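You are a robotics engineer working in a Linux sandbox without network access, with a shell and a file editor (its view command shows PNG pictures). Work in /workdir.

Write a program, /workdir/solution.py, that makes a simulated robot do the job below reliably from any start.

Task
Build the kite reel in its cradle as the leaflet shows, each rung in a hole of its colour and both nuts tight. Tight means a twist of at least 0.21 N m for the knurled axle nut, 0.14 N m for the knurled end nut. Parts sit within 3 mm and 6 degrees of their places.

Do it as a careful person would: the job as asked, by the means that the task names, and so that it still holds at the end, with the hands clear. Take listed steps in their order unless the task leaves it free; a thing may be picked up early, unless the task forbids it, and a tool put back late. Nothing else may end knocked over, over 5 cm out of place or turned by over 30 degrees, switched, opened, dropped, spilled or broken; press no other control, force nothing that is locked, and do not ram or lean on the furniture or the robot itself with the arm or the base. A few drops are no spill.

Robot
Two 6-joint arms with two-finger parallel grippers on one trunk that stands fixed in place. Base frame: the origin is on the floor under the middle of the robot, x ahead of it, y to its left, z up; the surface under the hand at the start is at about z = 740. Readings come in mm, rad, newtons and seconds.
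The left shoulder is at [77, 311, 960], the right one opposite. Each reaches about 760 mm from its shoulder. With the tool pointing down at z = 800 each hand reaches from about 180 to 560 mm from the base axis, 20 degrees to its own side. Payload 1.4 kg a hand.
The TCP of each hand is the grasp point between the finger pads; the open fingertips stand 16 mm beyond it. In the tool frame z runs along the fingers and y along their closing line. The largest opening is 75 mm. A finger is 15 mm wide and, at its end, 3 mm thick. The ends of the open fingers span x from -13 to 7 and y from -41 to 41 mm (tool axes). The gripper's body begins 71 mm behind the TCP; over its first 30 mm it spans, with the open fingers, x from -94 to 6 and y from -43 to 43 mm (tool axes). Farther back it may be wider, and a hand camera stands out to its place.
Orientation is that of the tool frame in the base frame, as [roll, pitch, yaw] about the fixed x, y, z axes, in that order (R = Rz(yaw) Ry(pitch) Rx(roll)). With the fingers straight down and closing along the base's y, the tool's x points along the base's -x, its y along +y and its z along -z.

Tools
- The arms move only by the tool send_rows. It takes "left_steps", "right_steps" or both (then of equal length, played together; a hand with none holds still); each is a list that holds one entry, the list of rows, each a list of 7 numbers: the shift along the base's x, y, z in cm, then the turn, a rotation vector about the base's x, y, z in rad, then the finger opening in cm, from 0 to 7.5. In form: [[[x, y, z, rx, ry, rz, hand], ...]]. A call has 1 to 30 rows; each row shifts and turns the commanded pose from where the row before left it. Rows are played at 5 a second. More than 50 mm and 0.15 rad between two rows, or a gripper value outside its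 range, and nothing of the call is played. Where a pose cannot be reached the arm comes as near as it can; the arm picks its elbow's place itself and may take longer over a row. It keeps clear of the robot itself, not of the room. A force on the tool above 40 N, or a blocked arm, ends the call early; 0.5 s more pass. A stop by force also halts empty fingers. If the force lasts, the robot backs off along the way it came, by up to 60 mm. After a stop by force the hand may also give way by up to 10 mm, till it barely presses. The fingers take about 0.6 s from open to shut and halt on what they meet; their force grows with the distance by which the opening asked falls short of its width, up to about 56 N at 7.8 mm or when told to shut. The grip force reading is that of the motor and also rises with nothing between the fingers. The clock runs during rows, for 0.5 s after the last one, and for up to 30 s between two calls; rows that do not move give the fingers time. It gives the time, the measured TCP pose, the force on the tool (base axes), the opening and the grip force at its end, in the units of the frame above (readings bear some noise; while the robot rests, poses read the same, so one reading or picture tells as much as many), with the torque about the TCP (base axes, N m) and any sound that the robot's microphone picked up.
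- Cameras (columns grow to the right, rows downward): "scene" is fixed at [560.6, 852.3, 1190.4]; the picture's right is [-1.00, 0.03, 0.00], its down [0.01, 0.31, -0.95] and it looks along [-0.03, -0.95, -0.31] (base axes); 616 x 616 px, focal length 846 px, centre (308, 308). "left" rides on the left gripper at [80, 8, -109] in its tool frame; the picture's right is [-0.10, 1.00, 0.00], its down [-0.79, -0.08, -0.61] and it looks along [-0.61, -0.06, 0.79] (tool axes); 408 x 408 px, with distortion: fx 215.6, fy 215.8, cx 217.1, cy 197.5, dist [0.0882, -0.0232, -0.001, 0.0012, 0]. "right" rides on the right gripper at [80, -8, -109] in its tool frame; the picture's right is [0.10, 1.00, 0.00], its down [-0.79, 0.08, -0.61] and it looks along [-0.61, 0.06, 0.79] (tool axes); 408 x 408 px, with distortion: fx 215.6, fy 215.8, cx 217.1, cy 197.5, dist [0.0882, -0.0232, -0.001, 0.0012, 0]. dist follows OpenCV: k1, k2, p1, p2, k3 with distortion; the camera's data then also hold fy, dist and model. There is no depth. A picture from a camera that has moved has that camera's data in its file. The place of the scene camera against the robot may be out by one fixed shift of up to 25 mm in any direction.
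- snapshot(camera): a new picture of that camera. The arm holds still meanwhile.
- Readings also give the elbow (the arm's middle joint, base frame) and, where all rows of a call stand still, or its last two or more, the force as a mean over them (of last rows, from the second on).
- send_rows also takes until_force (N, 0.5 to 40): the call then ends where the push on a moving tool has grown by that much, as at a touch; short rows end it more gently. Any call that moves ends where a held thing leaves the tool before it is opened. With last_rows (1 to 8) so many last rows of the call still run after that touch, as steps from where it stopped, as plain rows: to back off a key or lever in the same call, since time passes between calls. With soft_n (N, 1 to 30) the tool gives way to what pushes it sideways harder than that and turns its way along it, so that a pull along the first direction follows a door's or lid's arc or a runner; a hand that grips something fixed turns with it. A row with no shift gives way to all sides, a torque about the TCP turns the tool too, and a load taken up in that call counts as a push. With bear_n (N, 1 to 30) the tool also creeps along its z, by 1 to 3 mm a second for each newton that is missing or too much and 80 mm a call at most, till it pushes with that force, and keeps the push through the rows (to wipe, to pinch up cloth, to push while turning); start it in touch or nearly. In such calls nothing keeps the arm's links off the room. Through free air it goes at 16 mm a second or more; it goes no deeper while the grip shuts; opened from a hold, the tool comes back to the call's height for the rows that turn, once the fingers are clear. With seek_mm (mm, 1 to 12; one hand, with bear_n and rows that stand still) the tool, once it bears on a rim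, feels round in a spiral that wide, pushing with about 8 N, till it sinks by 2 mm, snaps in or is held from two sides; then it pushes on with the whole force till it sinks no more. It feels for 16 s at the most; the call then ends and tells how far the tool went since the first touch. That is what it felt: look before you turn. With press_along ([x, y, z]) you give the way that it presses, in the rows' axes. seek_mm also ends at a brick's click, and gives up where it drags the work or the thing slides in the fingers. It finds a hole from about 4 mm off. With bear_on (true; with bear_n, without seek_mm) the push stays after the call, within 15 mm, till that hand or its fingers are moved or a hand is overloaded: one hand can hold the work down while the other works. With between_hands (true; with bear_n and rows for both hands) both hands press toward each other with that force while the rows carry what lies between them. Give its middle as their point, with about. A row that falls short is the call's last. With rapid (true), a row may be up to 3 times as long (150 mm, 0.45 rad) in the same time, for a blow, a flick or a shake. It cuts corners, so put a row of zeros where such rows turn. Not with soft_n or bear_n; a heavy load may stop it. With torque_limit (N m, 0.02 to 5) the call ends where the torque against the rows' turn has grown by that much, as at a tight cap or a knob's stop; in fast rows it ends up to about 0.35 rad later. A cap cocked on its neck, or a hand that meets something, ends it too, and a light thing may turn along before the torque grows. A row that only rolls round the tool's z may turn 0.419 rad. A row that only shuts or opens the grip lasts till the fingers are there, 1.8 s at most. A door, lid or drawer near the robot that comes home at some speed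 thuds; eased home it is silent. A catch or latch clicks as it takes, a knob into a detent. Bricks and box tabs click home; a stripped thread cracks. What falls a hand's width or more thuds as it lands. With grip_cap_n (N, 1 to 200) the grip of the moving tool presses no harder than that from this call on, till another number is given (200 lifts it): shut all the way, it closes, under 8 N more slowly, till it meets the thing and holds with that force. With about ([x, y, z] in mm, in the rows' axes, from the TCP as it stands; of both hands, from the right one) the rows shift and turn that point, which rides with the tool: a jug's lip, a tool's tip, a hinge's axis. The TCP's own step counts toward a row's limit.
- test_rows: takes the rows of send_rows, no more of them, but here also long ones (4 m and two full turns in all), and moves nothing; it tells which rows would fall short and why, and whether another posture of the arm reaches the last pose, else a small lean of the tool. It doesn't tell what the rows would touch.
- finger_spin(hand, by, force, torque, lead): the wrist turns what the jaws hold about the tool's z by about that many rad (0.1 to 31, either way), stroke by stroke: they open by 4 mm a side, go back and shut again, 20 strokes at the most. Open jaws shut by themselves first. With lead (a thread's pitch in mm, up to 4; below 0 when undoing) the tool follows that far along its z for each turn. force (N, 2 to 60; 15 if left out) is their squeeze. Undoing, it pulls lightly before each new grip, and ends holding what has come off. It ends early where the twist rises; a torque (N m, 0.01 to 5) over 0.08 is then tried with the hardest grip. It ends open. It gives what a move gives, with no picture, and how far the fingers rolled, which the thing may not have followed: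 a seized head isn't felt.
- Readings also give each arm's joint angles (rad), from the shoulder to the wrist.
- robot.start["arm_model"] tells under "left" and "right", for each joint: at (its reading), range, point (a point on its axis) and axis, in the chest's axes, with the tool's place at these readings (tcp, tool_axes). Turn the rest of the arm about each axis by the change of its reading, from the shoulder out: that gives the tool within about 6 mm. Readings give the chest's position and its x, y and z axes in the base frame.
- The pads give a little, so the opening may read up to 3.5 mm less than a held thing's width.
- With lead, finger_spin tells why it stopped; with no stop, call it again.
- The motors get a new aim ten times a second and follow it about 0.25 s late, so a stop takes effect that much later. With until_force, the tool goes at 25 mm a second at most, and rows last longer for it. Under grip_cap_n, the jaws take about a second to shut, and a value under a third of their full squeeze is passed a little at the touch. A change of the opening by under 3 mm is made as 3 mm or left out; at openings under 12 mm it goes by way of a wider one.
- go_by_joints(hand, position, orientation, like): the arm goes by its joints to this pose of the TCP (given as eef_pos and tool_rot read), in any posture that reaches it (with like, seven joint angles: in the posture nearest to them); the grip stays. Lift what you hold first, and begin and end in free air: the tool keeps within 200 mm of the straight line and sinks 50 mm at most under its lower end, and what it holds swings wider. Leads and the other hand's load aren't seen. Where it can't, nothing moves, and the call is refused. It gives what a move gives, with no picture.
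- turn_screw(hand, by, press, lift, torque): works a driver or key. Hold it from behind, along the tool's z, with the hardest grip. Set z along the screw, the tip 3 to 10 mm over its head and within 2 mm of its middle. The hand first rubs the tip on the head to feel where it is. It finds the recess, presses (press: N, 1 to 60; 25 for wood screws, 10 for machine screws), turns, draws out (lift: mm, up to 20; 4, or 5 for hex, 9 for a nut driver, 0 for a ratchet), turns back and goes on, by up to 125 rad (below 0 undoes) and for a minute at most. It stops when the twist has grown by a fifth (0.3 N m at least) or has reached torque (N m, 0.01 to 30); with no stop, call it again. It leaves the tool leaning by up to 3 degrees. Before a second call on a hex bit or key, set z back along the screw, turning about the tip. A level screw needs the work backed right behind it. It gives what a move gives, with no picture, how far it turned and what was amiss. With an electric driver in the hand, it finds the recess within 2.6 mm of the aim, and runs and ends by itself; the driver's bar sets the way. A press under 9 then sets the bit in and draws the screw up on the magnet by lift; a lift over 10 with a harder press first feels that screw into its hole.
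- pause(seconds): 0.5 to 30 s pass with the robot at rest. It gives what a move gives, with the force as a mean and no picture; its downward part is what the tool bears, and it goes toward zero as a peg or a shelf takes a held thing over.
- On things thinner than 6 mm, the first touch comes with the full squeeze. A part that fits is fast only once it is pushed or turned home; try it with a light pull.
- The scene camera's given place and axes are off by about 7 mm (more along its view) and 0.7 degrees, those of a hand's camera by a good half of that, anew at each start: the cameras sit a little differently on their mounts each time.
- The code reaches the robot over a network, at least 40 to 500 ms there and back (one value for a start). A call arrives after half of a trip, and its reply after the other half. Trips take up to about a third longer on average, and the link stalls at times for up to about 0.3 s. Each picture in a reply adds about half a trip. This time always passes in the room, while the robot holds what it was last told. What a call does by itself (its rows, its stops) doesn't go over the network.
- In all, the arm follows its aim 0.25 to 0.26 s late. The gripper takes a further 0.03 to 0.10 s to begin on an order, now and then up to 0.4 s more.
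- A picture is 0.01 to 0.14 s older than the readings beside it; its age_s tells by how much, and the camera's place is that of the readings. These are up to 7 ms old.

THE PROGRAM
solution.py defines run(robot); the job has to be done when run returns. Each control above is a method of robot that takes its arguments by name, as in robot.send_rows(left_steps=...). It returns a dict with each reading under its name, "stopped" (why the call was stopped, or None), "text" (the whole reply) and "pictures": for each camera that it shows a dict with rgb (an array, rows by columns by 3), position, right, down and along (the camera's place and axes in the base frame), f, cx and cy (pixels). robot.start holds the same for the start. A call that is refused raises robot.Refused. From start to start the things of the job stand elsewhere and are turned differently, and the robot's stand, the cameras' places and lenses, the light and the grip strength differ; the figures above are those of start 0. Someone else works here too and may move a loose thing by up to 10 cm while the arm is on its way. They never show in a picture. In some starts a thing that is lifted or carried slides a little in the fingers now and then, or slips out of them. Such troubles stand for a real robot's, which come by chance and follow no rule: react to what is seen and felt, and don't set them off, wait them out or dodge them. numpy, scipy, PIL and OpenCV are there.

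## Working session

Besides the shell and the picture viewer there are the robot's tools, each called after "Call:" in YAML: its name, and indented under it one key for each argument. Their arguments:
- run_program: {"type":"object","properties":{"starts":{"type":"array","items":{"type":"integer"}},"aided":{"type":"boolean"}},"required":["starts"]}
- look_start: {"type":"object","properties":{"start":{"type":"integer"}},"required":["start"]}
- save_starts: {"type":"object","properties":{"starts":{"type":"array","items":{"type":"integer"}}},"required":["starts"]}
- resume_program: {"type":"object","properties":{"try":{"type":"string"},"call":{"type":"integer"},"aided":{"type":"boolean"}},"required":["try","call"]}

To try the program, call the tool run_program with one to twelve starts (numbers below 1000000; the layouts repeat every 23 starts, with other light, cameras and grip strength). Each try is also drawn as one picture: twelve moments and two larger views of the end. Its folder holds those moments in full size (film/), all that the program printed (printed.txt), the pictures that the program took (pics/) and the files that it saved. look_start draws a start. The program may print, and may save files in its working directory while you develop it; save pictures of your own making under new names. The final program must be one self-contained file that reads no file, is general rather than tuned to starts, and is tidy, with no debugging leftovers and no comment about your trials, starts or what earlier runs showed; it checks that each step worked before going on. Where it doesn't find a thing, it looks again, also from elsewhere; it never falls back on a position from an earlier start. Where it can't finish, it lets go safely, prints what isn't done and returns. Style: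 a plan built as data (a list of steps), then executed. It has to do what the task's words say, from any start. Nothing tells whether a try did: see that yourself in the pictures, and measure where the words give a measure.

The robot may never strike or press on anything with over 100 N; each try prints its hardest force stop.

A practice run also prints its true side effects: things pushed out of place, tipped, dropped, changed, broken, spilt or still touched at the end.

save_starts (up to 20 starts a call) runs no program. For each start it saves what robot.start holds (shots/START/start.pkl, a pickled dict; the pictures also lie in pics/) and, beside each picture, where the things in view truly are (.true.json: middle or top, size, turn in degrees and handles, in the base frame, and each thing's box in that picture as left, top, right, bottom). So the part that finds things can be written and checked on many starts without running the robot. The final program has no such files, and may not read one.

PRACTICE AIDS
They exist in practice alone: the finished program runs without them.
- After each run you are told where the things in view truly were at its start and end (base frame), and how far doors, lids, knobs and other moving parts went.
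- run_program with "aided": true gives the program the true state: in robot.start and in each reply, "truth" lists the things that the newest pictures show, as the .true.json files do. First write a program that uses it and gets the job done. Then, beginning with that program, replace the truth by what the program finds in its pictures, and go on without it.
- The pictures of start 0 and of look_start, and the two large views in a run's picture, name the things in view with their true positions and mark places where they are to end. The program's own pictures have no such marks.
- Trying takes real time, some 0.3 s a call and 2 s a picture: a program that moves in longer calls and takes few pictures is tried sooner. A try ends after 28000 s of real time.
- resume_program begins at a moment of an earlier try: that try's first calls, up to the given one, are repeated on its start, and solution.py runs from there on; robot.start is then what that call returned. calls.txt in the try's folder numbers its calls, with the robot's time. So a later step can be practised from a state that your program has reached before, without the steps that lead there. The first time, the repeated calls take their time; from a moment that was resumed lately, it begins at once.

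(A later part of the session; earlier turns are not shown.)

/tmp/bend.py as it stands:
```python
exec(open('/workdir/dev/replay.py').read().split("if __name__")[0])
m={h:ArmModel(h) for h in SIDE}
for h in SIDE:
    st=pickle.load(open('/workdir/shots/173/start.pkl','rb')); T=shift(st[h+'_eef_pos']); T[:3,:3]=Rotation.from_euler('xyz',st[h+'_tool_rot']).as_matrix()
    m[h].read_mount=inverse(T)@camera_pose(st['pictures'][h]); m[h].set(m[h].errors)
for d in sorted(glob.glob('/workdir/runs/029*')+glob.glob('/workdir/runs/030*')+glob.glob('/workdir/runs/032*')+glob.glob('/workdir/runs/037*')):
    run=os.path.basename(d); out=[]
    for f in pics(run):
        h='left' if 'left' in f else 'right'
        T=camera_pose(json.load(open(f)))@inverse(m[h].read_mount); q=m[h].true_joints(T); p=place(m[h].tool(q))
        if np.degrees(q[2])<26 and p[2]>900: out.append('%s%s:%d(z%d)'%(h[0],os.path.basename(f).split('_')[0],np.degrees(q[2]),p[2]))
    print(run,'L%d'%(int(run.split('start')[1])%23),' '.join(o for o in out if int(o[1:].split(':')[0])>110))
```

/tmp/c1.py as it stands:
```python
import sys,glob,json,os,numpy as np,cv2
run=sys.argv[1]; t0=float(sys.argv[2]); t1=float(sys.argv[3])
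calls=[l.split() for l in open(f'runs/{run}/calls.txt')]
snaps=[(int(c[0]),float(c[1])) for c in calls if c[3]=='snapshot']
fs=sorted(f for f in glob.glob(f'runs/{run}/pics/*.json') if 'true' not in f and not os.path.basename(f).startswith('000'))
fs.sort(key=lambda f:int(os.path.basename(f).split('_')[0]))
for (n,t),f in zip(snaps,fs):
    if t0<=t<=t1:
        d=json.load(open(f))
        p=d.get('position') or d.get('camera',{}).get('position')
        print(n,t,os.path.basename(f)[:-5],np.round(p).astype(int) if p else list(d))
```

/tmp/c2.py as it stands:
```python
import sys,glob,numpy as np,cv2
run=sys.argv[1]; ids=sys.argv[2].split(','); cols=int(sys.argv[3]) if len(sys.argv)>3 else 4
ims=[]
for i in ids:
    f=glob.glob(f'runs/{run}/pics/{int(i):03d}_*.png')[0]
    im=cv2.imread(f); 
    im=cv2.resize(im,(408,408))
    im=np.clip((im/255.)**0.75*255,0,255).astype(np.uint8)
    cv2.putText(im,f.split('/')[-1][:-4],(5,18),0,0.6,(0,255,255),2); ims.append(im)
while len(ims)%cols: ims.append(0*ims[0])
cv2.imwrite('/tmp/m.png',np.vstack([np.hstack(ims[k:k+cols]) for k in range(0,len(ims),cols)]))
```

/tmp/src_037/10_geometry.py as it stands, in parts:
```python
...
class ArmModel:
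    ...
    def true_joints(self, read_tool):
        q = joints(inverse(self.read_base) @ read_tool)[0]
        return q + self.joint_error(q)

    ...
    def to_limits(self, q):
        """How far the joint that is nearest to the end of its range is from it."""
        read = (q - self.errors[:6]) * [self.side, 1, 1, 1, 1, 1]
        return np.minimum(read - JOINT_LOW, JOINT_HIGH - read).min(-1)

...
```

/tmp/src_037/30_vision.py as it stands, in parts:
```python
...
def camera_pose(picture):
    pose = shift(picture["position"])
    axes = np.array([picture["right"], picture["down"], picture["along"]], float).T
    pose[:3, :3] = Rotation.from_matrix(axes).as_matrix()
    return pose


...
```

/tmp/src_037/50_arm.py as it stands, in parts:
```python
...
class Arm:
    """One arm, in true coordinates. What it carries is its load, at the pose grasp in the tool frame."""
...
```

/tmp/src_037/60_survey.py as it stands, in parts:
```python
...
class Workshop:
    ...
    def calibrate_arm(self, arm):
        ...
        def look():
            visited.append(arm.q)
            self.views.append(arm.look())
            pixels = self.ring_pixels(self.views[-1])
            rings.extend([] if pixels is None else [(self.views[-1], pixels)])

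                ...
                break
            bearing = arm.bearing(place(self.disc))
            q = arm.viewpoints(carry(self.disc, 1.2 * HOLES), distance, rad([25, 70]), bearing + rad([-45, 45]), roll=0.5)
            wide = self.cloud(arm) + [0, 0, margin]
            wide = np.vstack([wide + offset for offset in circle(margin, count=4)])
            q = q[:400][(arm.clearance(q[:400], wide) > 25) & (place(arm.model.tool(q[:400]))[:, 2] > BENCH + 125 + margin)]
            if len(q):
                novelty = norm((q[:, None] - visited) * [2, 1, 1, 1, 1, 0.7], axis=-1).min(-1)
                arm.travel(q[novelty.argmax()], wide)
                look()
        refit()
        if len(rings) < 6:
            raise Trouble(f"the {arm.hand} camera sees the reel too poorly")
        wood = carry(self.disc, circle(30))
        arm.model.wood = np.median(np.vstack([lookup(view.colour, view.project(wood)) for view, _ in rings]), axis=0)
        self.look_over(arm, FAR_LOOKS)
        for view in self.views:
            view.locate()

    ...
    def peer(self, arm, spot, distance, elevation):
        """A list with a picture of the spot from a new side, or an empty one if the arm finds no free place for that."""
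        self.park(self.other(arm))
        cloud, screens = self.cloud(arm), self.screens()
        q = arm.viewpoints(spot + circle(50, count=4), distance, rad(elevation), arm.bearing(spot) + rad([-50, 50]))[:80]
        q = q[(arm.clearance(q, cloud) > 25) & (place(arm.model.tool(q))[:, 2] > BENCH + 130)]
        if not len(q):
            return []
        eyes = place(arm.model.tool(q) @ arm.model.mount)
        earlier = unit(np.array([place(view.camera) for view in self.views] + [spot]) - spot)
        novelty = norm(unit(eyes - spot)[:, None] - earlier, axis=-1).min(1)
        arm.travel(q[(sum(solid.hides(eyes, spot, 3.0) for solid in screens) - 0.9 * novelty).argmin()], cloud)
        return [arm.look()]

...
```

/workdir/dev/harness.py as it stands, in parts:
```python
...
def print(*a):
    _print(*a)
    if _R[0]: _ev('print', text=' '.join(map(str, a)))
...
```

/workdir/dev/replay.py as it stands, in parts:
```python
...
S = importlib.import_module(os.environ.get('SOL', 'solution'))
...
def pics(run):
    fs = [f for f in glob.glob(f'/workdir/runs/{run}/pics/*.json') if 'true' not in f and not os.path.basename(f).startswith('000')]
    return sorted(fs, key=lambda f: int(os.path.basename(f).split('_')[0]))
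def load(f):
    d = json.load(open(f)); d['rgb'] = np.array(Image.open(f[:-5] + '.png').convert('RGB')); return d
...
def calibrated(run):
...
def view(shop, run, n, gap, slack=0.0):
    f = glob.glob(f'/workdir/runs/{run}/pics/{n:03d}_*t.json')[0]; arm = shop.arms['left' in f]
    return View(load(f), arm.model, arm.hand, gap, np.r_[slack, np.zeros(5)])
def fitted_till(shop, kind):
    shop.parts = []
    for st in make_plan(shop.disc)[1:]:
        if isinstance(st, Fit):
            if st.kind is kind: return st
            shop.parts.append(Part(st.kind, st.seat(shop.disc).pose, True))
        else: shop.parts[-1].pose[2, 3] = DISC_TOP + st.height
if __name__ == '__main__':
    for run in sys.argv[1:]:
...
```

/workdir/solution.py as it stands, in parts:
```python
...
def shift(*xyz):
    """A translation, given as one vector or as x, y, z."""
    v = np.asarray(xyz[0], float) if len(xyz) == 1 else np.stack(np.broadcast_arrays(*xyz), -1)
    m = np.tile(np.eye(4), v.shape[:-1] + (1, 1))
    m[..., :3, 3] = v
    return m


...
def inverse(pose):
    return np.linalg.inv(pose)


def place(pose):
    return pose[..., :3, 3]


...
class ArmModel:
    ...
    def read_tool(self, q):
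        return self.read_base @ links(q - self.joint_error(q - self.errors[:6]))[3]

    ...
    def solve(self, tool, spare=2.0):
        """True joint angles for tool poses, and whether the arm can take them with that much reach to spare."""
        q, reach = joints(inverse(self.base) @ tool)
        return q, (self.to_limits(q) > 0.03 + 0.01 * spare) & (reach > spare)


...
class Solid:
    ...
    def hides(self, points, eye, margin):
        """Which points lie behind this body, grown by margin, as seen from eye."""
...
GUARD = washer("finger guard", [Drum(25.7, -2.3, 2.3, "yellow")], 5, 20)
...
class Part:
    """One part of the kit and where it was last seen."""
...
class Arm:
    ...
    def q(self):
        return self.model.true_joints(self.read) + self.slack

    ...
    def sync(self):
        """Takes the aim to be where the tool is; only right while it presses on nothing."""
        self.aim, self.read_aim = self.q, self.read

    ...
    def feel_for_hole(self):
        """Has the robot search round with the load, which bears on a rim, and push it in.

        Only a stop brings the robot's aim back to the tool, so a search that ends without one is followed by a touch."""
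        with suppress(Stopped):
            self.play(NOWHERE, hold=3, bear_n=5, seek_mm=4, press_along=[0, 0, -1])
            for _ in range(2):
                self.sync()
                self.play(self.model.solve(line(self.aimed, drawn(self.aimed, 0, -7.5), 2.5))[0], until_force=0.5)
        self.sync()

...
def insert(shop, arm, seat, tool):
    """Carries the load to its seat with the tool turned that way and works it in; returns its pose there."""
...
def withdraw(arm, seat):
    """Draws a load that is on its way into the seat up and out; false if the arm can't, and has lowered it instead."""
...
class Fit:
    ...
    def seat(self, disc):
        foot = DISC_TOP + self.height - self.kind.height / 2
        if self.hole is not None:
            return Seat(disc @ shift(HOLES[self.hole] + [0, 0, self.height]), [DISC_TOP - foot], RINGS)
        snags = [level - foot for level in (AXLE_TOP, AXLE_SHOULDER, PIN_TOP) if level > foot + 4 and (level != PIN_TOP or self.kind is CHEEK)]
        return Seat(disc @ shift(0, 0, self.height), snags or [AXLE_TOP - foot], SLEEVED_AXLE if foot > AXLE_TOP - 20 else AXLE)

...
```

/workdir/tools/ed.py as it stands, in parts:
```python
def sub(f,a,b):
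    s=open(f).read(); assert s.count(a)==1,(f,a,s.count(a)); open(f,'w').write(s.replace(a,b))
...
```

```bash
cd /workdir && cat > /tmp/t1.py <<'EOF'
exec(open('/workdir/dev/replay.py').read().split("if __name__")[0])
run='037_start179'; shop=calibrated(run); step=fitted_till(shop,GUARD); seat=step.seat(shop.disc)
R,L=shop.arms; bot=L.robot; v=view(shop,run,654,51)
for dz,dx in ((-15,3),(-15,-25),(0,3)):
    tool=shift(dx,-dx*0.7,dz)@v.tool; s=replace(seat,pose=shift(dx+0,-dx*.7,0)@seat.pose)
    L.read=L.model.read_tool(L.model.solve(tool)[0]); bot.P['left']=L.read.copy(); bot.gap['left']=51; L.gap=L.opening=51; L.slack=np.zeros(6); L.sync()
    L.load=Part(GUARD,np.eye(4)); L.grasp=inverse(L.tool)@shift(*place(s.pose)[:2],978+dz)
    print(dz,dx,withdraw(L,s),place(L.tool@L.grasp))
EOF
python /tmp/t1.py; awk 'length>140' solution.py | wc -l; grep -n "workdir\|open(\|pickle\|truth" solution.py; rm -rf /tmp/src_040; cp -r src /tmp/src_040; cp solution.py /tmp/solution_040.py; tail -3 solution.py
```

```text
-15 3 False [612.47 -96.05 882.97]
-15 -25 True [584.47 -76.45 985.19]
0 3 True [612.5  -96.07 978.  ]
4
        print(f"Stopped: {trouble}. Not done: {'; '.join(map(str, to_do))}.")
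        with suppress(Trouble, robot.Refused):
            stand_down(shop)
```

Call:
run_program:
  starts: [186,187,188,189,190,191,192,193,194,196,197,218]

```text
start 186: the program ran to its end; ended at 2118 s after 854 calls; force stops 0; side effects: none; picture: runs/040_start186/film.png
truly, at the start (base frame, mm): red rung middle [511.0, 163.0, 782.0], turned -116.0 degrees; green rung middle [493.0, 125.0, 782.0], turned -116.0 degrees; red rung middle [456.0, 50.0, 782.0], turned -116.0 degrees; green rung middle [518.0, 66.0, 782.0], turned -116.0 degrees; red rung middle [536.0, 104.0, 782.0], turned -116.0 degrees; green rung middle [475.0, 87.0, 782.0], turned -116.0 degrees; red rung middle [499.0, 29.0, 782.0], turned -116.0 degrees; green rung middle [555.0, 142.0, 782.0], turned -116.0 degrees; top cheek middle [694.0, -330.0, 752.0], turned -103.0 degrees; hub tube middle [617.0, 225.0, 765.0], turned -86.0 degrees; steel washer middle [510.0, -257.0, 757.0], turned -81.0 degrees; finger guard middle [753.0, 61.0, 757.0], turned -82.0 degrees; rubber sleeve middle [750.0, -96.0, 775.0], turned 3.0 degrees; nylon washer middle [526.0, -356.0, 757.0], turned -81.0 degrees; knurled axle nut middle [452.0, -87.0, 747.0], turned 14.0 degrees; knurled end nut middle [478.0, -172.0, 749.0], turned -62.0 degrees
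truly, at the end (base frame, mm): red rung middle [620.0, -152.0, 817.0], turned -149.0 degrees; green rung middle [583.0, -63.0, 817.0], turned -138.0 degrees; red rung middle [568.0, -100.0, 817.0], turned -149.0 degrees; green rung middle [657.0, -63.0, 817.0], turned -136.0 degrees; red rung middle [620.0, -48.0, 817.0], turned -161.0 degrees; green rung middle [583.0, -137.0, 817.0], turned -125.0 degrees; top cheek middle [620.0, -100.0, 853.0], turned -45.0 degrees; hub tube middle [620.0, -100.0, 817.0], turned -127.0 degrees; steel washer middle [620.0, -100.0, 867.0], turned -68.0 degrees; finger guard middle [620.0, -99.0, 885.0], turned -43.0 degrees; rubber sleeve middle [619.0, -100.0, 923.0], turned -19.0 degrees; nylon washer middle [620.0, -100.0, 960.0], turned -60.0 degrees; knurled axle nut middle [620.0, -100.0, 876.0], turned -16.0 degrees; knurled end nut middle [620.0, -100.0, 973.0], turned -54.0 degrees; end cap middle [512.0, 402.0, 759.0], turned -90.0 degrees; end cap middle [512.0, 358.0, 759.0], turned -90.0 degrees
Could not fit the nylon washer yet: the nylon washer does not sit in its place.
The reel is built.

start 187: the program ran to its end; ended at 1538 s after 737 calls; force stops 0; side effects: none; picture: runs/040_start187/film.png
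truly, at the start (base frame, mm): red rung middle [481.0, 275.0, 782.0], turned -88.0 degrees; green rung middle [482.0, 233.0, 782.0], turned -88.0 degrees; red rung middle [485.0, 149.0, 782.0], turned -88.0 degrees; green rung middle [531.0, 193.0, 782.0], turned -88.0 degrees; red rung middle [530.0, 235.0, 782.0], turned -88.0 degrees; green rung middle [483.0, 191.0, 782.0], turned -88.0 degrees; red rung middle [533.0, 151.0, 782.0], turned -88.0 degrees; green rung middle [529.0, 276.0, 782.0], turned -88.0 degrees; top cheek middle [644.0, -226.0, 752.0], turned -108.0 degrees; hub tube middle [579.0, 343.0, 765.0], turned 64.0 degrees; steel washer middle [462.0, -168.0, 757.0], turned -85.0 degrees; finger guard middle [686.0, 147.0, 757.0], turned -97.0 degrees; rubber sleeve middle [401.0, 278.0, 775.0], turned 60.0 degrees; nylon washer middle [471.0, -267.0, 757.0], turned -85.0 degrees; knurled axle nut middle [706.0, 36.0, 747.0], turned 2.0 degrees; knurled end nut middle [434.0, -43.0, 749.0], turned 9.0 degrees
truly, at the end (base frame, mm): red rung middle [572.0, 52.0, 817.0], turned -102.0 degrees; green rung middle [608.0, 36.0, 817.0], turned -153.0 degrees; red rung middle [519.0, 2.0, 817.0], turned -123.0 degrees; green rung middle [535.0, 38.0, 817.0], turned -113.0 degrees; top cheek middle [571.0, 0.0, 853.0], turned -137.0 degrees; hub tube middle [571.0, 1.0, 817.0], turned 25.0 degrees; steel washer middle [571.0, 0.0, 867.0], turned -78.0 degrees; finger guard middle [571.0, 1.0, 885.0], turned -83.0 degrees; rubber sleeve middle [571.0, 0.0, 923.0], turned 30.0 degrees; nylon washer middle [571.0, 0.0, 960.0], turned -47.0 degrees; knurled axle nut middle [571.0, 0.0, 876.0], turned 2.0 degrees; knurled end nut middle [571.0,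 0.0, 973.0], turned -46.0 degrees; end cap middle [462.0, 414.0, 759.0], turned -90.0 degrees; end cap middle [462.0, 458.0, 759.0], turned -90.0 degrees; end cap middle [462.0, 502.0, 759.0], turned -90.0 degrees; spacer tube middle [518.0, 414.0, 778.0], turned -90.0 degrees
The reel is built.

start 188: the program ran to its end; ended at 1542 s after 742 calls; force stops 0; side effects: none; picture: runs/040_start188/film.png
truly, at the start (base frame, mm): red rung middle [442.0, 316.0, 782.0], turned -106.0 degrees; green rung middle [431.0, 276.0, 782.0], turned -106.0 degrees; red rung middle [407.0, 195.0, 782.0], turned -106.0 degrees; green rung middle [465.0, 222.0, 782.0], turned -106.0 degrees; red rung middle [477.0, 263.0, 782.0], turned -106.0 degrees; green rung middle [419.0, 236.0, 782.0], turned -106.0 degrees; red rung middle [453.0, 182.0, 782.0], turned -106.0 degrees; green rung middle [488.0, 303.0, 782.0], turned -106.0 degrees; top cheek middle [637.0, -147.0, 752.0], turned -177.0 degrees; hub tube middle [702.0, 28.0, 765.0], turned 101.0 degrees; steel washer middle [432.0, -111.0, 757.0], turned -89.0 degrees; finger guard middle [703.0, 226.0, 757.0], turned -91.0 degrees; rubber sleeve middle [386.0, 391.0, 775.0], turned -11.0 degrees; nylon washer middle [434.0, -211.0, 757.0], turned -89.0 degrees; knurled axle nut middle [748.0, -43.0, 747.0], turned 0.0 degrees; knurled end nut middle [515.0, -265.0, 749.0], turned -61.0 degrees
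truly, at the end (base frame, mm): red rung middle [572.0, 102.0, 817.0], turned -122.0 degrees; green rung middle [535.0, 88.0, 817.0], turned -122.0 degrees; red rung middle [519.0, 51.0, 817.0], turned -134.0 degrees; red rung middle [569.0, -2.0, 817.0], turned -79.0 degrees; green rung middle [609.0, 85.0, 817.0], turned -152.0 degrees; red rung middle [623.0, 48.0, 817.0], turned 173.0 degrees; green rung middle [533.0, 14.0, 817.0], turned -137.0 degrees; top cheek middle [571.0, 50.0, 853.0], turned 178.0 degrees; hub tube middle [570.0, 50.0, 817.0], turned 122.0 degrees; steel washer middle [571.0, 50.0, 867.0], turned -50.0 degrees; finger guard middle [571.0, 51.0, 885.0], turned -109.0 degrees; rubber sleeve middle [571.0, 51.0, 923.0], turned -35.0 degrees; nylon washer middle [570.0, 50.0, 960.0], turned -59.0 degrees; knurled axle nut middle [571.0, 50.0, 876.0], turned -7.0 degrees; knurled end nut middle [571.0, 50.0, 973.0], turned -28.0 degrees; end cap middle [462.0, 464.0, 759.0], turned -90.0 degrees
The reel is built.

start 189: the program ran to its end; ended at 1496 s after 704 calls; force stops 0; side effects: none; picture: runs/040_start189/film.png
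truly, at the start (base frame, mm): red rung middle [471.0, 220.0, 782.0], turned -88.0 degrees; green rung middle [473.0, 178.0, 782.0], turned -88.0 degrees; red rung middle [477.0, 94.0, 782.0], turned -88.0 degrees; green rung middle [523.0, 138.0, 782.0], turned -88.0 degrees; red rung middle [521.0, 180.0, 782.0], turned -88.0 degrees; green rung middle [475.0, 136.0, 782.0], turned -88.0 degrees; red rung middle [525.0, 96.0, 782.0], turned -88.0 degrees; green rung middle [519.0, 222.0, 782.0], turned -88.0 degrees; top cheek middle [637.0, -239.0, 752.0], turned 3.0 degrees; hub tube middle [721.0, 182.0, 765.0], turned -129.0 degrees; steel washer middle [427.0, -212.0, 757.0], turned -96.0 degrees; finger guard middle [625.0, 96.0, 757.0], turned -83.0 degrees; rubber sleeve middle [701.0, 271.0, 775.0], turned -179.0 degrees; nylon washer middle [417.0, -311.0, 757.0], turned -96.0 degrees; knurled axle nut middle [461.0, -82.0, 747.0], turned 131.0 degrees; knurled end nut middle [526.0, -353.0, 749.0], turned 83.0 degrees
truly, at the end (base frame, mm): red rung middle [623.0, -51.0, 817.0], turned -146.0 degrees; green rung middle [608.0, -14.0, 817.0], turned -132.0 degrees; red rung middle [572.0, 2.0, 817.0], turned -137.0 degrees; green rung middle [535.0, -12.0, 817.0], turned -112.0 degrees; red rung middle [519.0, -48.0, 817.0], turned -106.0 degrees; green rung middle [606.0, -88.0, 817.0], turned -51.0 degrees; red rung middle [569.0, -102.0, 817.0], turned -103.0 degrees; green rung middle [533.0, -86.0, 817.0], turned -115.0 degrees; top cheek middle [571.0, -50.0, 853.0], turned -2.0 degrees; hub tube middle [571.0, -50.0, 817.0], turned -133.0 degrees; steel washer middle [571.0, -50.0, 867.0], turned -77.0 degrees; finger guard middle [570.0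, -50.0, 885.0], turned -101.0 degrees; rubber sleeve middle [570.0, -49.0, 923.0], turned 143.0 degrees; nylon washer middle [570.0, -49.0, 960.0], turned -58.0 degrees; knurled axle nut middle [570.0, -50.0, 876.0], turned 124.0 degrees; knurled end nut middle [570.0, -50.0, 973.0], turned 87.0 degrees
The reel is built.

start 190: the program ran to its end; ended at 1753 s after 789 calls; force stops 0; side effects: none; picture: runs/040_start190/film.png
truly, at the start (base frame, mm): red rung middle [465.0, 157.0, 782.0], turned -83.0 degrees; green rung middle [470.0, 115.0, 782.0], turned -83.0 degrees; red rung middle [480.0, 32.0, 782.0], turned -83.0 degrees; green rung middle [523.0, 79.0, 782.0], turned -83.0 degrees; red rung middle [518.0, 121.0, 782.0], turned -83.0 degrees; green rung middle [475.0, 73.0, 782.0], turned -83.0 degrees; red rung middle [528.0, 37.0, 782.0], turned -83.0 degrees; green rung middle [513.0, 162.0, 782.0], turned -83.0 degrees; top cheek middle [673.0, -378.0, 752.0], turned -8.0 degrees; hub tube middle [700.0, -16.0, 765.0], turned -28.0 degrees; steel washer middle [489.0, -286.0, 757.0], turned -87.0 degrees; finger guard middle [632.0, 39.0, 757.0], turned -90.0 degrees; rubber sleeve middle [422.0, -197.0, 775.0], turned 167.0 degrees; nylon washer middle [495.0, -386.0, 757.0], turned -87.0 degrees; knurled axle nut middle [451.0, -331.0, 752.0], turned 103.0 degrees; knurled end nut middle [398.0, -265.0, 749.0], turned -154.0 degrees
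truly, at the end (base frame, mm): red rung middle [569.0, -202.0, 817.0], turned -124.0 degrees; red rung middle [622.0, -152.0, 817.0], turned -39.0 degrees; green rung middle [535.0, -112.0, 817.0], turned -110.0 degrees; red rung middle [518.0, -148.0, 817.0], turned -137.0 degrees; green rung middle [606.0, -188.0, 817.0], turned -83.0 degrees; red rung middle [572.0, -98.0, 817.0], turned -126.0 degrees; green rung middle [533.0, -186.0, 817.0], turned -92.0 degrees; top cheek middle [570.0, -150.0, 853.0], turned 43.0 degrees; hub tube middle [570.0, -150.0, 817.0], turned -2.0 degrees; steel washer middle [571.0, -150.0, 867.0], turned -74.0 degrees; finger guard middle [571.0, -150.0, 885.0], turned -103.0 degrees; rubber sleeve middle [571.0, -150.0, 923.0], turned 162.0 degrees; nylon washer middle [571.0, -151.0, 960.0], turned -79.0 degrees; knurled axle nut middle [571.0, -150.0, 876.0], turned -4.0 degrees; knurled end nut middle [571.0, -150.0, 973.0], turned -119.0 degrees; end cap middle [462.0, 396.0, 759.0], turned -90.0 degrees
The reel is built.

start 191: the program ran to its end; ended at 1574 s after 778 calls; force stops 0; side effects: none; picture: runs/040_start191/film.png
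truly, at the start (base frame, mm): red rung middle [454.0, 353.0, 782.0], turned -102.0 degrees; green rung middle [445.0, 312.0, 782.0], turned -102.0 degrees; red rung middle [427.0, 230.0, 782.0], turned -102.0 degrees; green rung middle [483.0, 261.0, 782.0], turned -102.0 degrees; red rung middle [492.0, 302.0, 782.0], turned -102.0 degrees; green rung middle [436.0, 271.0, 782.0], turned -102.0 degrees; red rung middle [474.0, 220.0, 782.0], turned -102.0 degrees; green rung middle [501.0, 343.0, 782.0], turned -102.0 degrees; top cheek middle [681.0, -154.0, 752.0], turned -98.0 degrees; hub tube middle [712.0, 125.0, 765.0], turned 72.0 degrees; steel washer middle [481.0, -115.0, 757.0], turned -93.0 degrees; finger guard middle [625.0, 255.0, 757.0], turned -91.0 degrees; rubber sleeve middle [758.0, 342.0, 775.0], turned -146.0 degrees; nylon washer middle [477.0, -215.0, 757.0], turned -93.0 degrees; knurled axle nut middle [561.0, -264.0, 747.0], turned -16.0 degrees; knurled end nut middle [377.0, -191.0, 749.0], turned 109.0 degrees
truly, at the end (base frame, mm): green rung middle [606.0, 12.0, 817.0], turned -127.0 degrees; red rung middle [623.0, 49.0, 817.0], turned 172.0 degrees; red rung middle [569.0, -2.0, 817.0], turned -130.0 degrees; green rung middle [533.0, 15.0, 817.0], turned -139.0 degrees; top cheek middle [571.0, 50.0, 853.0], turned -92.0 degrees; hub tube middle [571.0, 50.0, 817.0], turned 59.0 degrees; rubber sleeve middle [570.0, 51.0, 923.0], turned -177.0 degrees; nylon washer middle [570.0, 51.0, 960.0], turned -74.0 degrees; knurled end nut middle [570.0, 51.0, 973.0], turned 141.0 degrees; end cap middle [462.0, 464.0, 759.0], turned -90.0 degrees; end cap middle [462.0, 508.0, 759.0], turned -90.0 degrees; spacer tube middle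 [518.0, 464.0, 778.0], turned -90.0 degrees; rung stand middle [464.0, 286.0, 748.0], turned -103.0 degrees; end cap middle [462.0, 552.0, 759.0], turned -90.0 degrees; spacer tube middle [518.0, 508.0, 778.0], turned -90.0 degrees; parts board middle [490.0, 530.0, 752.0], turned -90.0 degrees
The reel is built.

start 192: the program ran to its end; ended at 1621 s after 750 calls; force stops 0; side effects: none; picture: runs/040_start192/film.png
truly, at the start (base frame, mm): red rung middle [456.0, 358.0, 782.0], turned -98.0 degrees; green rung middle [449.0, 316.0, 782.0], turned -98.0 degrees; red rung middle [437.0, 233.0, 782.0], turned -98.0 degrees; green rung middle [491.0, 267.0, 782.0], turned -98.0 degrees; red rung middle [497.0, 309.0, 782.0], turned -98.0 degrees; green rung middle [443.0, 274.0, 782.0], turned -98.0 degrees; red rung middle [484.0, 226.0, 782.0], turned -98.0 degrees; green rung middle [503.0, 350.0, 782.0], turned -98.0 degrees; top cheek middle [666.0, -171.0, 752.0], turned -100.0 degrees; hub tube middle [748.0, 316.0, 765.0], turned 99.0 degrees; steel washer middle [404.0, -106.0, 757.0], turned -85.0 degrees; finger guard middle [648.0, 209.0, 757.0], turned -93.0 degrees; rubber sleeve middle [731.0, 130.0, 775.0], turned 91.0 degrees; nylon washer middle [413.0, -205.0, 757.0], turned -85.0 degrees; knurled axle nut middle [410.0, 78.0, 747.0], turned 56.0 degrees; knurled end nut middle [502.0, -112.0, 749.0], turned 132.0 degrees
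truly, at the end (base frame, mm): red rung middle [571.0, 102.0, 817.0], turned -125.0 degrees; green rung middle [534.0, 88.0, 817.0], turned -106.0 degrees; red rung middle [518.0, 51.0, 817.0], turned -128.0 degrees; green rung middle [608.0, 86.0, 817.0], turned -147.0 degrees; red rung middle [569.0, -2.0, 817.0], turned -122.0 degrees; green rung middle [533.0, 14.0, 817.0], turned -124.0 degrees; top cheek middle [570.0, 50.0, 853.0], turned -46.0 degrees; hub tube middle [571.0, 51.0, 817.0], turned 93.0 degrees; steel washer middle [570.0, 50.0, 867.0], turned -48.0 degrees; finger guard middle [570.0, 51.0, 885.0], turned -65.0 degrees; rubber sleeve middle [570.0, 51.0, 923.0], turned 88.0 degrees; nylon washer middle [570.0, 51.0, 960.0], turned -46.0 degrees; knurled axle nut middle [570.0, 50.0, 876.0], turned 48.0 degrees; knurled end nut middle [570.0, 50.0, 973.0], turned 153.0 degrees; end cap middle [462.0, 464.0, 759.0], turned -90.0 degrees; end cap middle [462.0, 508.0, 759.0], turned -90.0 degrees
Could not fit the top cheek yet: the top cheek slipped out of the fingers.
The reel is built.

start 193: the program ran to its end; ended at 1610 s after 785 calls; force stops 0; side effects: none; picture: runs/040_start193/film.png
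truly, at the start (base frame, mm): red rung middle [491.0, 228.0, 782.0], turned -89.0 degrees; green rung middle [492.0, 186.0, 782.0], turned -89.0 degrees; red rung middle [493.0, 102.0, 782.0], turned -89.0 degrees; green rung middle [540.0, 145.0, 782.0], turned -89.0 degrees; red rung middle [540.0, 187.0, 782.0], turned -89.0 degrees; green rung middle [492.0, 144.0, 782.0], turned -89.0 degrees; red rung middle [541.0, 103.0, 782.0], turned -89.0 degrees; green rung middle [539.0, 229.0, 782.0], turned -89.0 degrees; top cheek middle [646.0, -274.0, 752.0], turned -49.0 degrees; hub tube middle [396.0, 273.0, 765.0], turned 22.0 degrees; steel washer middle [487.0, -208.0, 757.0], turned -89.0 degrees; finger guard middle [626.0, 121.0, 757.0], turned -92.0 degrees; rubber sleeve middle [802.0, 204.0, 775.0], turned 163.0 degrees; nylon washer middle [489.0, -308.0, 757.0], turned -89.0 degrees; knurled axle nut middle [408.0, -125.0, 747.0], turned -69.0 degrees; knurled end nut middle [506.0, -374.0, 757.0], turned 155.0 degrees
truly, at the end (base frame, mm): red rung middle [569.0, -102.0, 817.0], turned -121.0 degrees; red rung middle [622.0, -50.0, 817.0], turned -62.0 degrees; green rung middle [534.0, -12.0, 817.0], turned -103.0 degrees; red rung middle [518.0, -49.0, 817.0], turned -118.0 degrees; green rung middle [606.0, -87.0, 817.0], turned -82.0 degrees; red rung middle [571.0, 2.0, 817.0], turned -146.0 degrees; green rung middle [533.0, -86.0, 817.0], turned -115.0 degrees; top cheek middle [570.0, -50.0, 853.0], turned -46.0 degrees; hub tube middle [570.0, -49.0, 817.0], turned -14.0 degrees; steel washer middle [570.0, -50.0, 867.0], turned -62.0 degrees; finger guard middle [570.0, -50.0, 885.0], turned -112.0 degrees; rubber sleeve middle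 [570.0, -49.0, 923.0], turned 136.0 degrees; nylon washer middle [570.0, -49.0, 960.0], turned -65.0 degrees; knurled axle nut middle [570.0, -49.0, 876.0], turned -78.0 degrees; knurled end nut middle [570.0, -49.0, 973.0], turned -175.0 degrees; end cap middle [462.0, 408.0, 759.0], turned -90.0 degrees
Could not fit the rubber sleeve yet: no arm can bring the rubber sleeve to its place.
Could not fit the rubber sleeve yet: no arm can bring the rubber sleeve to its place.
Could not fit the rubber sleeve yet: no arm can bring the rubber sleeve to its place.
Could not fit the end nut yet: the grip does not suit the end nut as it lies.
The reel is built.

start 194: the program ran to its end; ended at 1581 s after 749 calls; force stops 0; side effects: none; picture: runs/040_start194/film.png
truly, at the start (base frame, mm): red rung middle [475.0, 263.0, 782.0], turned -80.0 degrees; green rung middle [482.0, 221.0, 782.0], turned -80.0 degrees; red rung middle [496.0, 138.0, 782.0], turned -80.0 degrees; green rung middle [537.0, 188.0, 782.0], turned -80.0 degrees; red rung middle [530.0, 229.0, 782.0], turned -80.0 degrees; green rung middle [489.0, 180.0, 782.0], turned -80.0 degrees; red rung middle [544.0, 146.0, 782.0], turned -80.0 degrees; green rung middle [523.0, 271.0, 782.0], turned -80.0 degrees; top cheek middle [707.0, -251.0, 752.0], turned 69.0 degrees; hub tube middle [768.0, 139.0, 765.0], turned 67.0 degrees; steel washer middle [550.0, -153.0, 757.0], turned -92.0 degrees; finger guard middle [653.0, 154.0, 757.0], turned -106.0 degrees; rubber sleeve middle [615.0, 344.0, 775.0], turned -55.0 degrees; nylon washer middle [546.0, -253.0, 757.0], turned -92.0 degrees; knurled axle nut middle [453.0, -213.0, 747.0], turned 102.0 degrees; knurled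 end nut middle [575.0, -289.0, 757.0], turned -81.0 degrees
truly, at the end (base frame, mm): red rung middle [673.0, 0.0, 817.0], turned -140.0 degrees; green rung middle [658.0, 37.0, 817.0], turned -129.0 degrees; red rung middle [620.0, -51.0, 817.0], turned -105.0 degrees; green rung middle [585.0, 38.0, 817.0], turned -105.0 degrees; red rung middle [622.0, 53.0, 817.0], turned -105.0 degrees; green rung middle [657.0, -37.0, 817.0], turned -51.0 degrees; red rung middle [569.0, 2.0, 817.0], turned -92.0 degrees; green rung middle [583.0, -36.0, 817.0], turned -111.0 degrees; top cheek middle [621.0, 1.0, 853.0], turned 44.0 degrees; hub tube middle [620.0, 1.0, 817.0], turned 49.0 degrees; steel washer middle [621.0, 1.0, 867.0], turned -76.0 degrees; finger guard middle [621.0, 0.0, 885.0], turned -79.0 degrees; rubber sleeve middle [620.0, 0.0, 923.0], turned -98.0 degrees; nylon washer middle [620.0, 1.0, 960.0], turned -60.0 degrees; knurled axle nut middle [621.0, 0.0, 876.0], turned 132.0 degrees; knurled end nut middle [621.0, 0.0, 973.0], turned -60.0 degrees
The reel is built.

start 196: the program ran to its end; ended at 1523 s after 698 calls; force stops 0; side effects: none; picture: runs/040_start196/film.png
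truly, at the start (base frame, mm): red rung middle [467.0, 317.0, 782.0], turned -100.0 degrees; green rung middle [459.0, 276.0, 782.0], turned -100.0 degrees; red rung middle [445.0, 193.0, 782.0], turned -100.0 degrees; green rung middle [500.0, 226.0, 782.0], turned -100.0 degrees; red rung middle [507.0, 268.0, 782.0], turned -100.0 degrees; green rung middle [452.0, 234.0, 782.0], turned -100.0 degrees; red rung middle [492.0, 185.0, 782.0], turned -100.0 degrees; green rung middle [514.0, 309.0, 782.0], turned -100.0 degrees; top cheek middle [681.0, -274.0, 752.0], turned 158.0 degrees; hub tube middle [572.0, 163.0, 765.0], turned 4.0 degrees; steel washer middle [436.0, -127.0, 757.0], turned -68.0 degrees; finger guard middle [661.0, 187.0, 757.0], turned -93.0 degrees; rubber sleeve middle [582.0, 306.0, 775.0], turned -32.0 degrees; nylon washer middle [472.0, -220.0, 757.0], turned -68.0 degrees; knurled axle nut middle [392.0, -12.0, 747.0], turned 11.0 degrees; knurled end nut middle [455.0, 84.0, 749.0], turned -37.0 degrees
truly, at the end (base frame, mm): red rung middle [571.0, 52.0, 817.0], turned -132.0 degrees; green rung middle [607.0, 36.0, 817.0], turned -155.0 degrees; red rung middle [622.0, -1.0, 817.0], turned -173.0 degrees; green rung middle [532.0, -36.0, 817.0], turned -114.0 degrees; red rung middle [518.0, 1.0, 817.0], turned -129.0 degrees; red rung middle [569.0, -52.0, 817.0], turned -126.0 degrees; green rung middle [534.0, 37.0, 817.0], turned -130.0 degrees; top cheek middle [570.0, 0.0, 853.0], turned 179.0 degrees; hub tube middle [570.0, 0.0, 817.0], turned -13.0 degrees; steel washer middle [570.0, 0.0, 867.0], turned -49.0 degrees; finger guard middle [570.0, -1.0, 885.0], turned -148.0 degrees; rubber sleeve middle [570.0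, -1.0, 923.0], turned -57.0 degrees; nylon washer middle [570.0, 0.0, 960.0], turned -39.0 degrees; knurled axle nut middle [570.0, 0.0, 876.0], turned -16.0 degrees; knurled end nut middle [570.0, 0.0, 973.0], turned -34.0 degrees; end cap middle [462.0, 414.0, 759.0], turned -90.0 degrees
The reel is built.

start 197: the program ran to its end; ended at 1477 s after 669 calls; force stops 0; side effects: none; picture: runs/040_start197/film.png
truly, at the start (base frame, mm): red rung middle [477.0, 322.0, 782.0], turned -86.0 degrees; green rung middle [479.0, 280.0, 782.0], turned -86.0 degrees; red rung middle [484.0, 196.0, 782.0], turned -86.0 degrees; green rung middle [530.0, 241.0, 782.0], turned -86.0 degrees; red rung middle [527.0, 283.0, 782.0], turned -86.0 degrees; green rung middle [482.0, 238.0, 782.0], turned -86.0 degrees; red rung middle [532.0, 199.0, 782.0], turned -86.0 degrees; green rung middle [525.0, 325.0, 782.0], turned -86.0 degrees; top cheek middle [684.0, -212.0, 752.0], turned -150.0 degrees; hub tube middle [725.0, 129.0, 765.0], turned -41.0 degrees; steel washer middle [514.0, -166.0, 757.0], turned -98.0 degrees; finger guard middle [647.0, 202.0, 757.0], turned -96.0 degrees; rubber sleeve middle [737.0, 77.0, 775.0], turned 53.0 degrees; nylon washer middle [501.0, -265.0, 757.0], turned -98.0 degrees; knurled axle nut middle [421.0, -36.0, 747.0], turned 168.0 degrees; knurled end nut middle [389.0, -163.0, 749.0], turned 75.0 degrees
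truly, at the end (base frame, mm): green rung middle [535.0, 38.0, 817.0], turned -126.0 degrees; red rung middle [518.0, 2.0, 817.0], turned -114.0 degrees; green rung middle [606.0, -38.0, 817.0], turned -86.0 degrees; red rung middle [569.0, -52.0, 817.0], turned -117.0 degrees; green rung middle [533.0, -36.0, 817.0], turned -119.0 degrees; top cheek middle [570.0, 0.0, 853.0], turned -137.0 degrees; hub tube middle [571.0, 1.0, 817.0], turned -69.0 degrees; steel washer middle [570.0, 0.0, 867.0], turned -79.0 degrees; finger guard middle [570.0, 0.0, 885.0], turned -152.0 degrees; rubber sleeve middle [570.0, 0.0, 923.0], turned 45.0 degrees; nylon washer middle [570.0, 0.0, 960.0], turned -71.0 degrees; knurled axle nut middle [570.0, 0.0, 876.0], turned 137.0 degrees; knurled end nut middle [570.0, 0.0, 973.0], turned 81.0 degrees; end cap middle [462.0, 414.0, 759.0], turned -90.0 degrees; end cap middle [462.0, 458.0, 759.0], turned -90.0 degrees; end cap middle [462.0, 502.0, 759.0], turned -90.0 degrees
The reel is built.

start 218: the program ran to its end; ended at 104 s after 51 calls; force stops 0; side effects: none; picture: runs/040_start218/film.png
truly, at the start (base frame, mm): red rung middle [549.0, 361.0, 782.0], turned -111.0 degrees; green rung middle [535.0, 321.0, 782.0], turned -111.0 degrees; red rung middle [505.0, 243.0, 782.0], turned -111.0 degrees; green rung middle [565.0, 265.0, 782.0], turned -111.0 degrees; red rung middle [580.0, 304.0, 782.0], turned -111.0 degrees; green rung middle [520.0, 282.0, 782.0], turned -111.0 degrees; red rung middle [550.0, 226.0, 782.0], turned -111.0 degrees; green rung middle [594.0, 344.0, 782.0], turned -111.0 degrees; top cheek middle [709.0, -192.0, 752.0], turned 87.0 degrees; hub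 tube middle [721.0, 265.0, 773.0], turned -96.0 degrees; steel washer middle [526.0, -82.0, 757.0], turned -104.0 degrees; finger guard middle [740.0, 197.0, 757.0], turned -91.0 degrees; rubber sleeve middle [471.0, 93.0, 775.0], turned -117.0 degrees; nylon washer middle [502.0, -179.0, 757.0], turned -104.0 degrees; knurled axle nut middle [749.0, -50.0, 747.0], turned 48.0 degrees; knurled end nut middle [468.0, -136.0, 755.0], turned -66.0 degrees
truly, at the end (base frame, mm): red rung middle [549.0, 361.0, 782.0], turned -111.0 degrees; green rung middle [535.0, 321.0, 782.0], turned -111.0 degrees; red rung middle [505.0, 243.0, 782.0], turned -111.0 degrees; green rung middle [565.0, 265.0, 782.0], turned -111.0 degrees; red rung middle [580.0, 304.0, 782.0], turned -111.0 degrees; green rung middle [520.0, 282.0, 782.0], turned -111.0 degrees; red rung middle [550.0, 226.0, 782.0], turned -111.0 degrees; green rung middle [594.0, 344.0, 782.0], turned -111.0 degrees; top cheek middle [709.0, -192.0, 752.0], turned 87.0 degrees; hub tube middle [721.0, 265.0, 773.0], turned -96.0 degrees; steel washer middle [526.0, -82.0, 757.0], turned -104.0 degrees; finger guard middle [740.0, 197.0, 757.0], turned -91.0 degrees; rubber sleeve middle [471.0, 93.0, 775.0], turned -117.0 degrees; nylon washer middle [502.0, -179.0, 757.0], turned -104.0 degrees; knurled axle nut middle [749.0, -50.0, 747.0], turned 48.0 degrees; knurled end nut middle [468.0, -136.0, 755.0], turned -66.0 degrees
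Stopped: the left arm did not arrive. Not done: find the reel and its parts.
```

```bash
cd /workdir && tail -14 runs/040_start218/calls.txt | awk '{printf "%s %s %s | ", $1,$2,$4}'; echo; python /tmp/c1.py 040_start218 60 200; python /tmp/c1.py 040_start191 1330 1600 | awk '{printf "%s ", $3}'; echo; cat > /tmp/b2.py <<'EOF'
exec(open('/tmp/bend.py').read().split('for d in sorted')[0])
for f in pics('040_start218'):
    h='left' if 'left' in f else 'right'
    T=camera_pose(json.load(open(f)))@inverse(m[h].read_mount); q=m[h].true_joints(T)
    if h=='left': print(os.path.basename(f),place(m[h].tool(q)),np.degrees(q))
EOF
python /tmp/b2.py
```

```text
38 72.6 snapshot | 39 74.2 send_rows | 40 77.8 send_rows | 41 78.1 snapshot | 42 80.5 send_rows | 43 80.8 snapshot | 44 83.2 send_rows | 45 83.5 snapshot | 46 88.3 send_rows | 47 88.5 snapshot | 48 94.0 send_rows | 49 94.2 snapshot | 50 98.3 send_rows | 51 103.5 send_rows | 
31 60.7 039_right [ 411 -206 1078]
33 63.2 042_right [ 412 -300 1088]
36 70.6 046_left [ 331  306 1076]
38 72.6 048_left [ 331  307 1076]
41 78.1 052_left [ 266  310 1136]
43 80.8 054_left [ 314  244 1120]
45 83.5 057_left [ 238  210 1121]
47 88.5 060_left [408 214 934]
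49 94.2 063_left [370 -44 953]
763_left 764_right 770_left 771_right 774_right 775_left 780_left 783_left 785_left 838_left 
046_left.json [ 459.43  298.26 1109.37] [ -0.23 -17.45 101.49  13.62  -0.07  -0.41]
048_left.json [ 459.49  298.4  1109.93] [ -0.28 -17.47 101.44  13.61  -0.19  -0.27]
052_left.json [ 360.08  302.03 1039.9 ] [ 0.36  9.39 66.01 82.15  0.05  0.39]
054_left.json [ 415.92  209.4  1038.89] [-14.18  16.95  57.15  75.27   0.27   0.13]
057_left.json [ 327.64  151.61 1040.11] [-28.89   2.63  73.85  72.67   0.11  -0.43]
060_left.json [521.42 146.1  955.43] [-19.68  10.23 109.26 -18.3   -0.14  13.23]
063_left.json [480.67  32.29 930.74] [-42.12  42.44  48.38  62.22 -43.52 -76.44]
```

View /workdir/runs/040_start218/film.png

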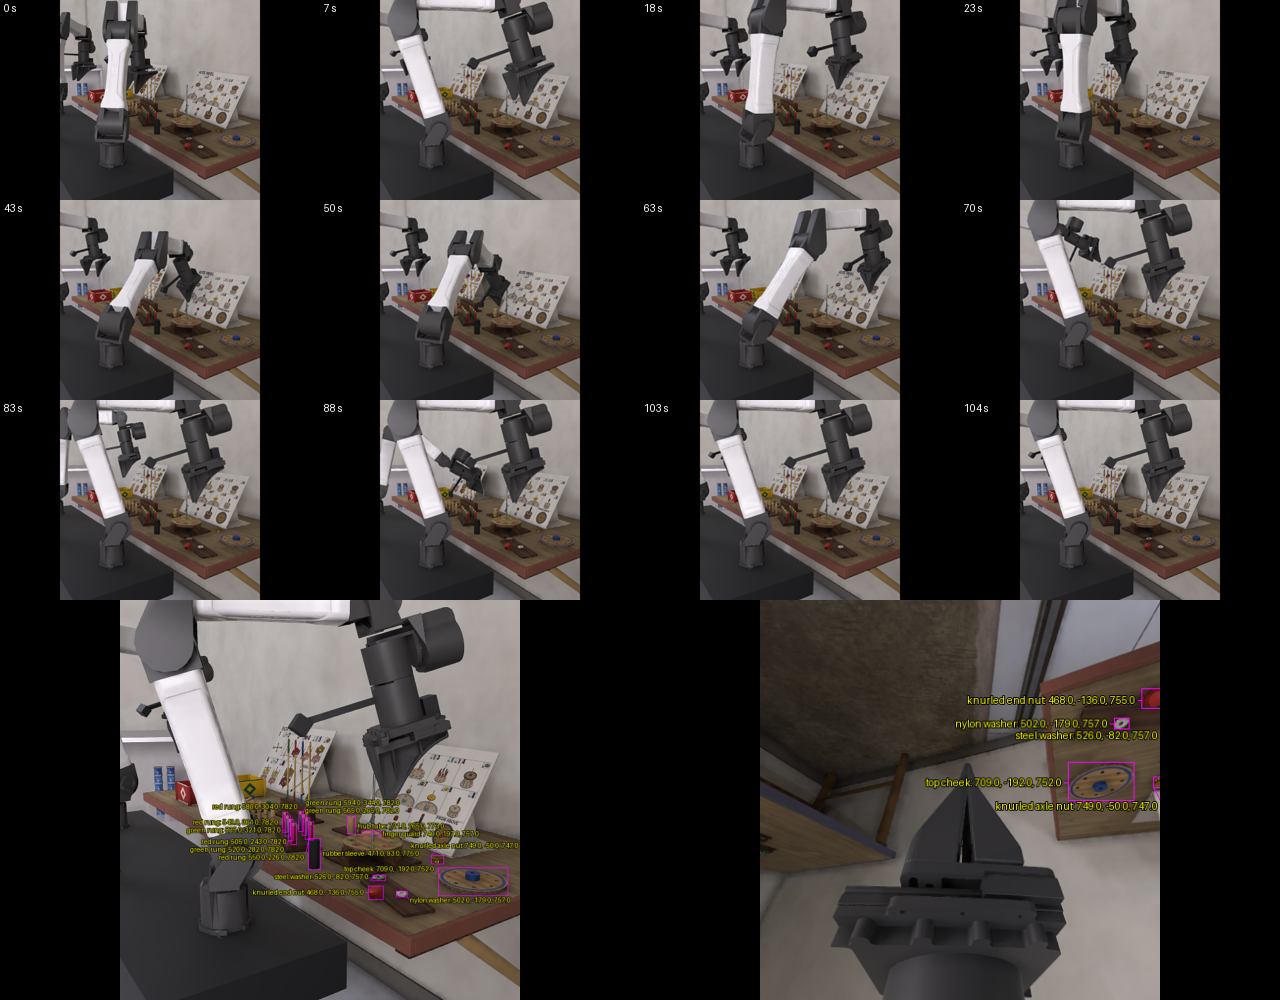

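Call:
save_starts:
  starts: [218]

```text
shots/218: start.pkl, pics/000_scene.true.json, pics/000_right.true.json, pics/000_left.true.json
```

```bash
cd /workdir && cat > /tmp/r218.py <<'EOF'
exec(open('/workdir/dev/replay.py').read().split("if __name__")[0])
t0=S.Arm.travel
def travel(arm,goal,cloud,margin=20.0):
    if arm.hand=='left': print('goal',place(arm.model.tool(goal)),np.degrees(goal),'lim %.2f'%arm.model.to_limits(goal))
    return t0(arm,goal,cloud,margin)
S.Arm.travel=travel
try: calibrated('040_start218')
except IndexError: print('end of pictures')
EOF
python /tmp/r218.py; python /tmp/c2.py 040_start191 774,775,780,838 4; python /tmp/c1.py 040_start191 0 2000 | awk '$2>1120 && $2<1400 {printf "%s ", $3}'
```

```text
goal [ 267.1   400.04 1030.  ] [ 25.78 -14.22  91.24  72.04  -0.     0.  ] lim 0.29
goal [ 460.  300. 1110.] [  0.   -17.4  101.45  13.45  -0.     0.  ] lim 1.04
goal [ 360.  300. 1040.] [ 0.    9.48 65.87 82.3  -0.    0.  ] lim 0.11
goal [ 418.5   208.46 1040.  ] [-14.32  17.37  56.38  75.31  -0.    -0.  ] lim 0.23
goal [ 332.05  151.38 1040.  ] [-28.65   3.42  73.05  72.59  -0.    -0.  ] lim 0.28
goal [538.69 139.76 934.32] [-20.15  10.08 110.07 -13.94  -0.99  12.82] lim 0.86
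goal [498.92  33.9  924.65] [-42.46  42.73  47.97  67.6  -44.33 -76.88] lim 0.45
goal [528.97  72.44 894.18] [-21.54  60.25  19.05  86.97   0.05 -72.86] lim 0.12
end of pictures
646_left 650_left 657_left 658_right 661_left 662_right 676_right 677_left 683_left 687_left 693_left 694_right 706_right 707_left 714_left 719_left 725_left 726_right 729_left 730_right 740_right 741_left 745_right 748_left 754_left 757_left 763_left 764_right 770_left 771_right 774_right 775_left 780_left 783_left 785_left 
```

View /tmp/m.png

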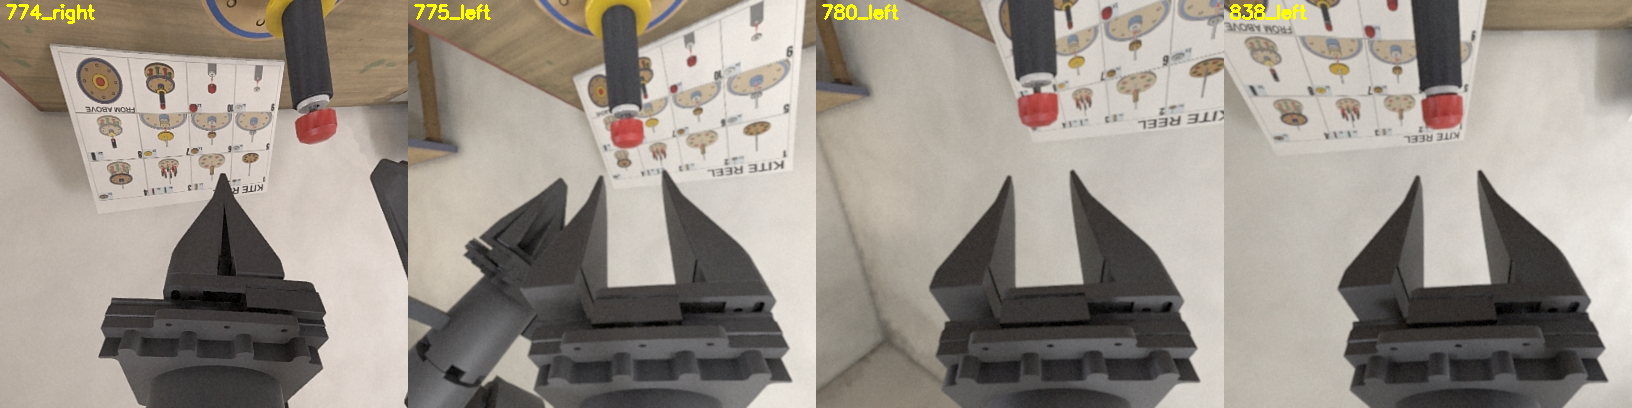

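```bash
cd /workdir && cat > /tmp/e2.py <<'EOF'
import sys; sys.path.insert(0,'tools')
from ed import sub
f='src/60_survey.py'
sub(f,'''                arm.travel(q[novelty.argmax()], wide)
                look()
''','''                with suppress(Stopped):
                    arm.travel(q[novelty.argmax()], wide)
                look()
''')
sub(f,'''        arm.travel(q[(sum(solid.hides(eyes, spot, 3.0) for solid in screens) - 0.9 * novelty).argmin()], cloud)
''','''        with suppress(Stopped):
            arm.travel(q[(sum(solid.hides(eyes, spot, 3.0) for solid in screens) - 0.9 * novelty).argmin()], cloud)
''')
EOF
python /tmp/e2.py && sh tools/build.sh && cp solution.py /tmp/solution_041.py && diff /tmp/solution_040.py solution.py; python /tmp/c2.py 040_start191 646,676,677,657 4
echo '{"until":-1}' > dev/cfg.json && sh tools/build.sh harness && cat >> solution.py <<'EOF'
_travel = Arm.travel
def _told(arm, goal, cloud, margin=20.0):
    try: return _travel(arm, goal, cloud, margin)
    except Stopped as e:
        print('STOPPED', e, 'goal', np.degrees(goal).round(), 'at', np.degrees(arm.q).round(), 'off', (place(arm.tool) - place(arm.model.tool(goal))).round()); raise
Arm.travel = _told
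EOF
```

```text
2292 solution.py
1312c1312,1313
<                 arm.travel(q[novelty.argmax()], wide)
---
>                 with suppress(Stopped):
>                     arm.travel(q[novelty.argmax()], wide)
1341c1342,1343
<         arm.travel(q[(sum(solid.hides(eyes, spot, 3.0) for solid in screens) - 0.9 * novelty).argmin()], cloud)
---
>         with suppress(Stopped):
>             arm.travel(q[(sum(solid.hides(eyes, spot, 3.0) for solid in screens) - 0.9 * novelty).argmin()], cloud)
2395 solution.py
```

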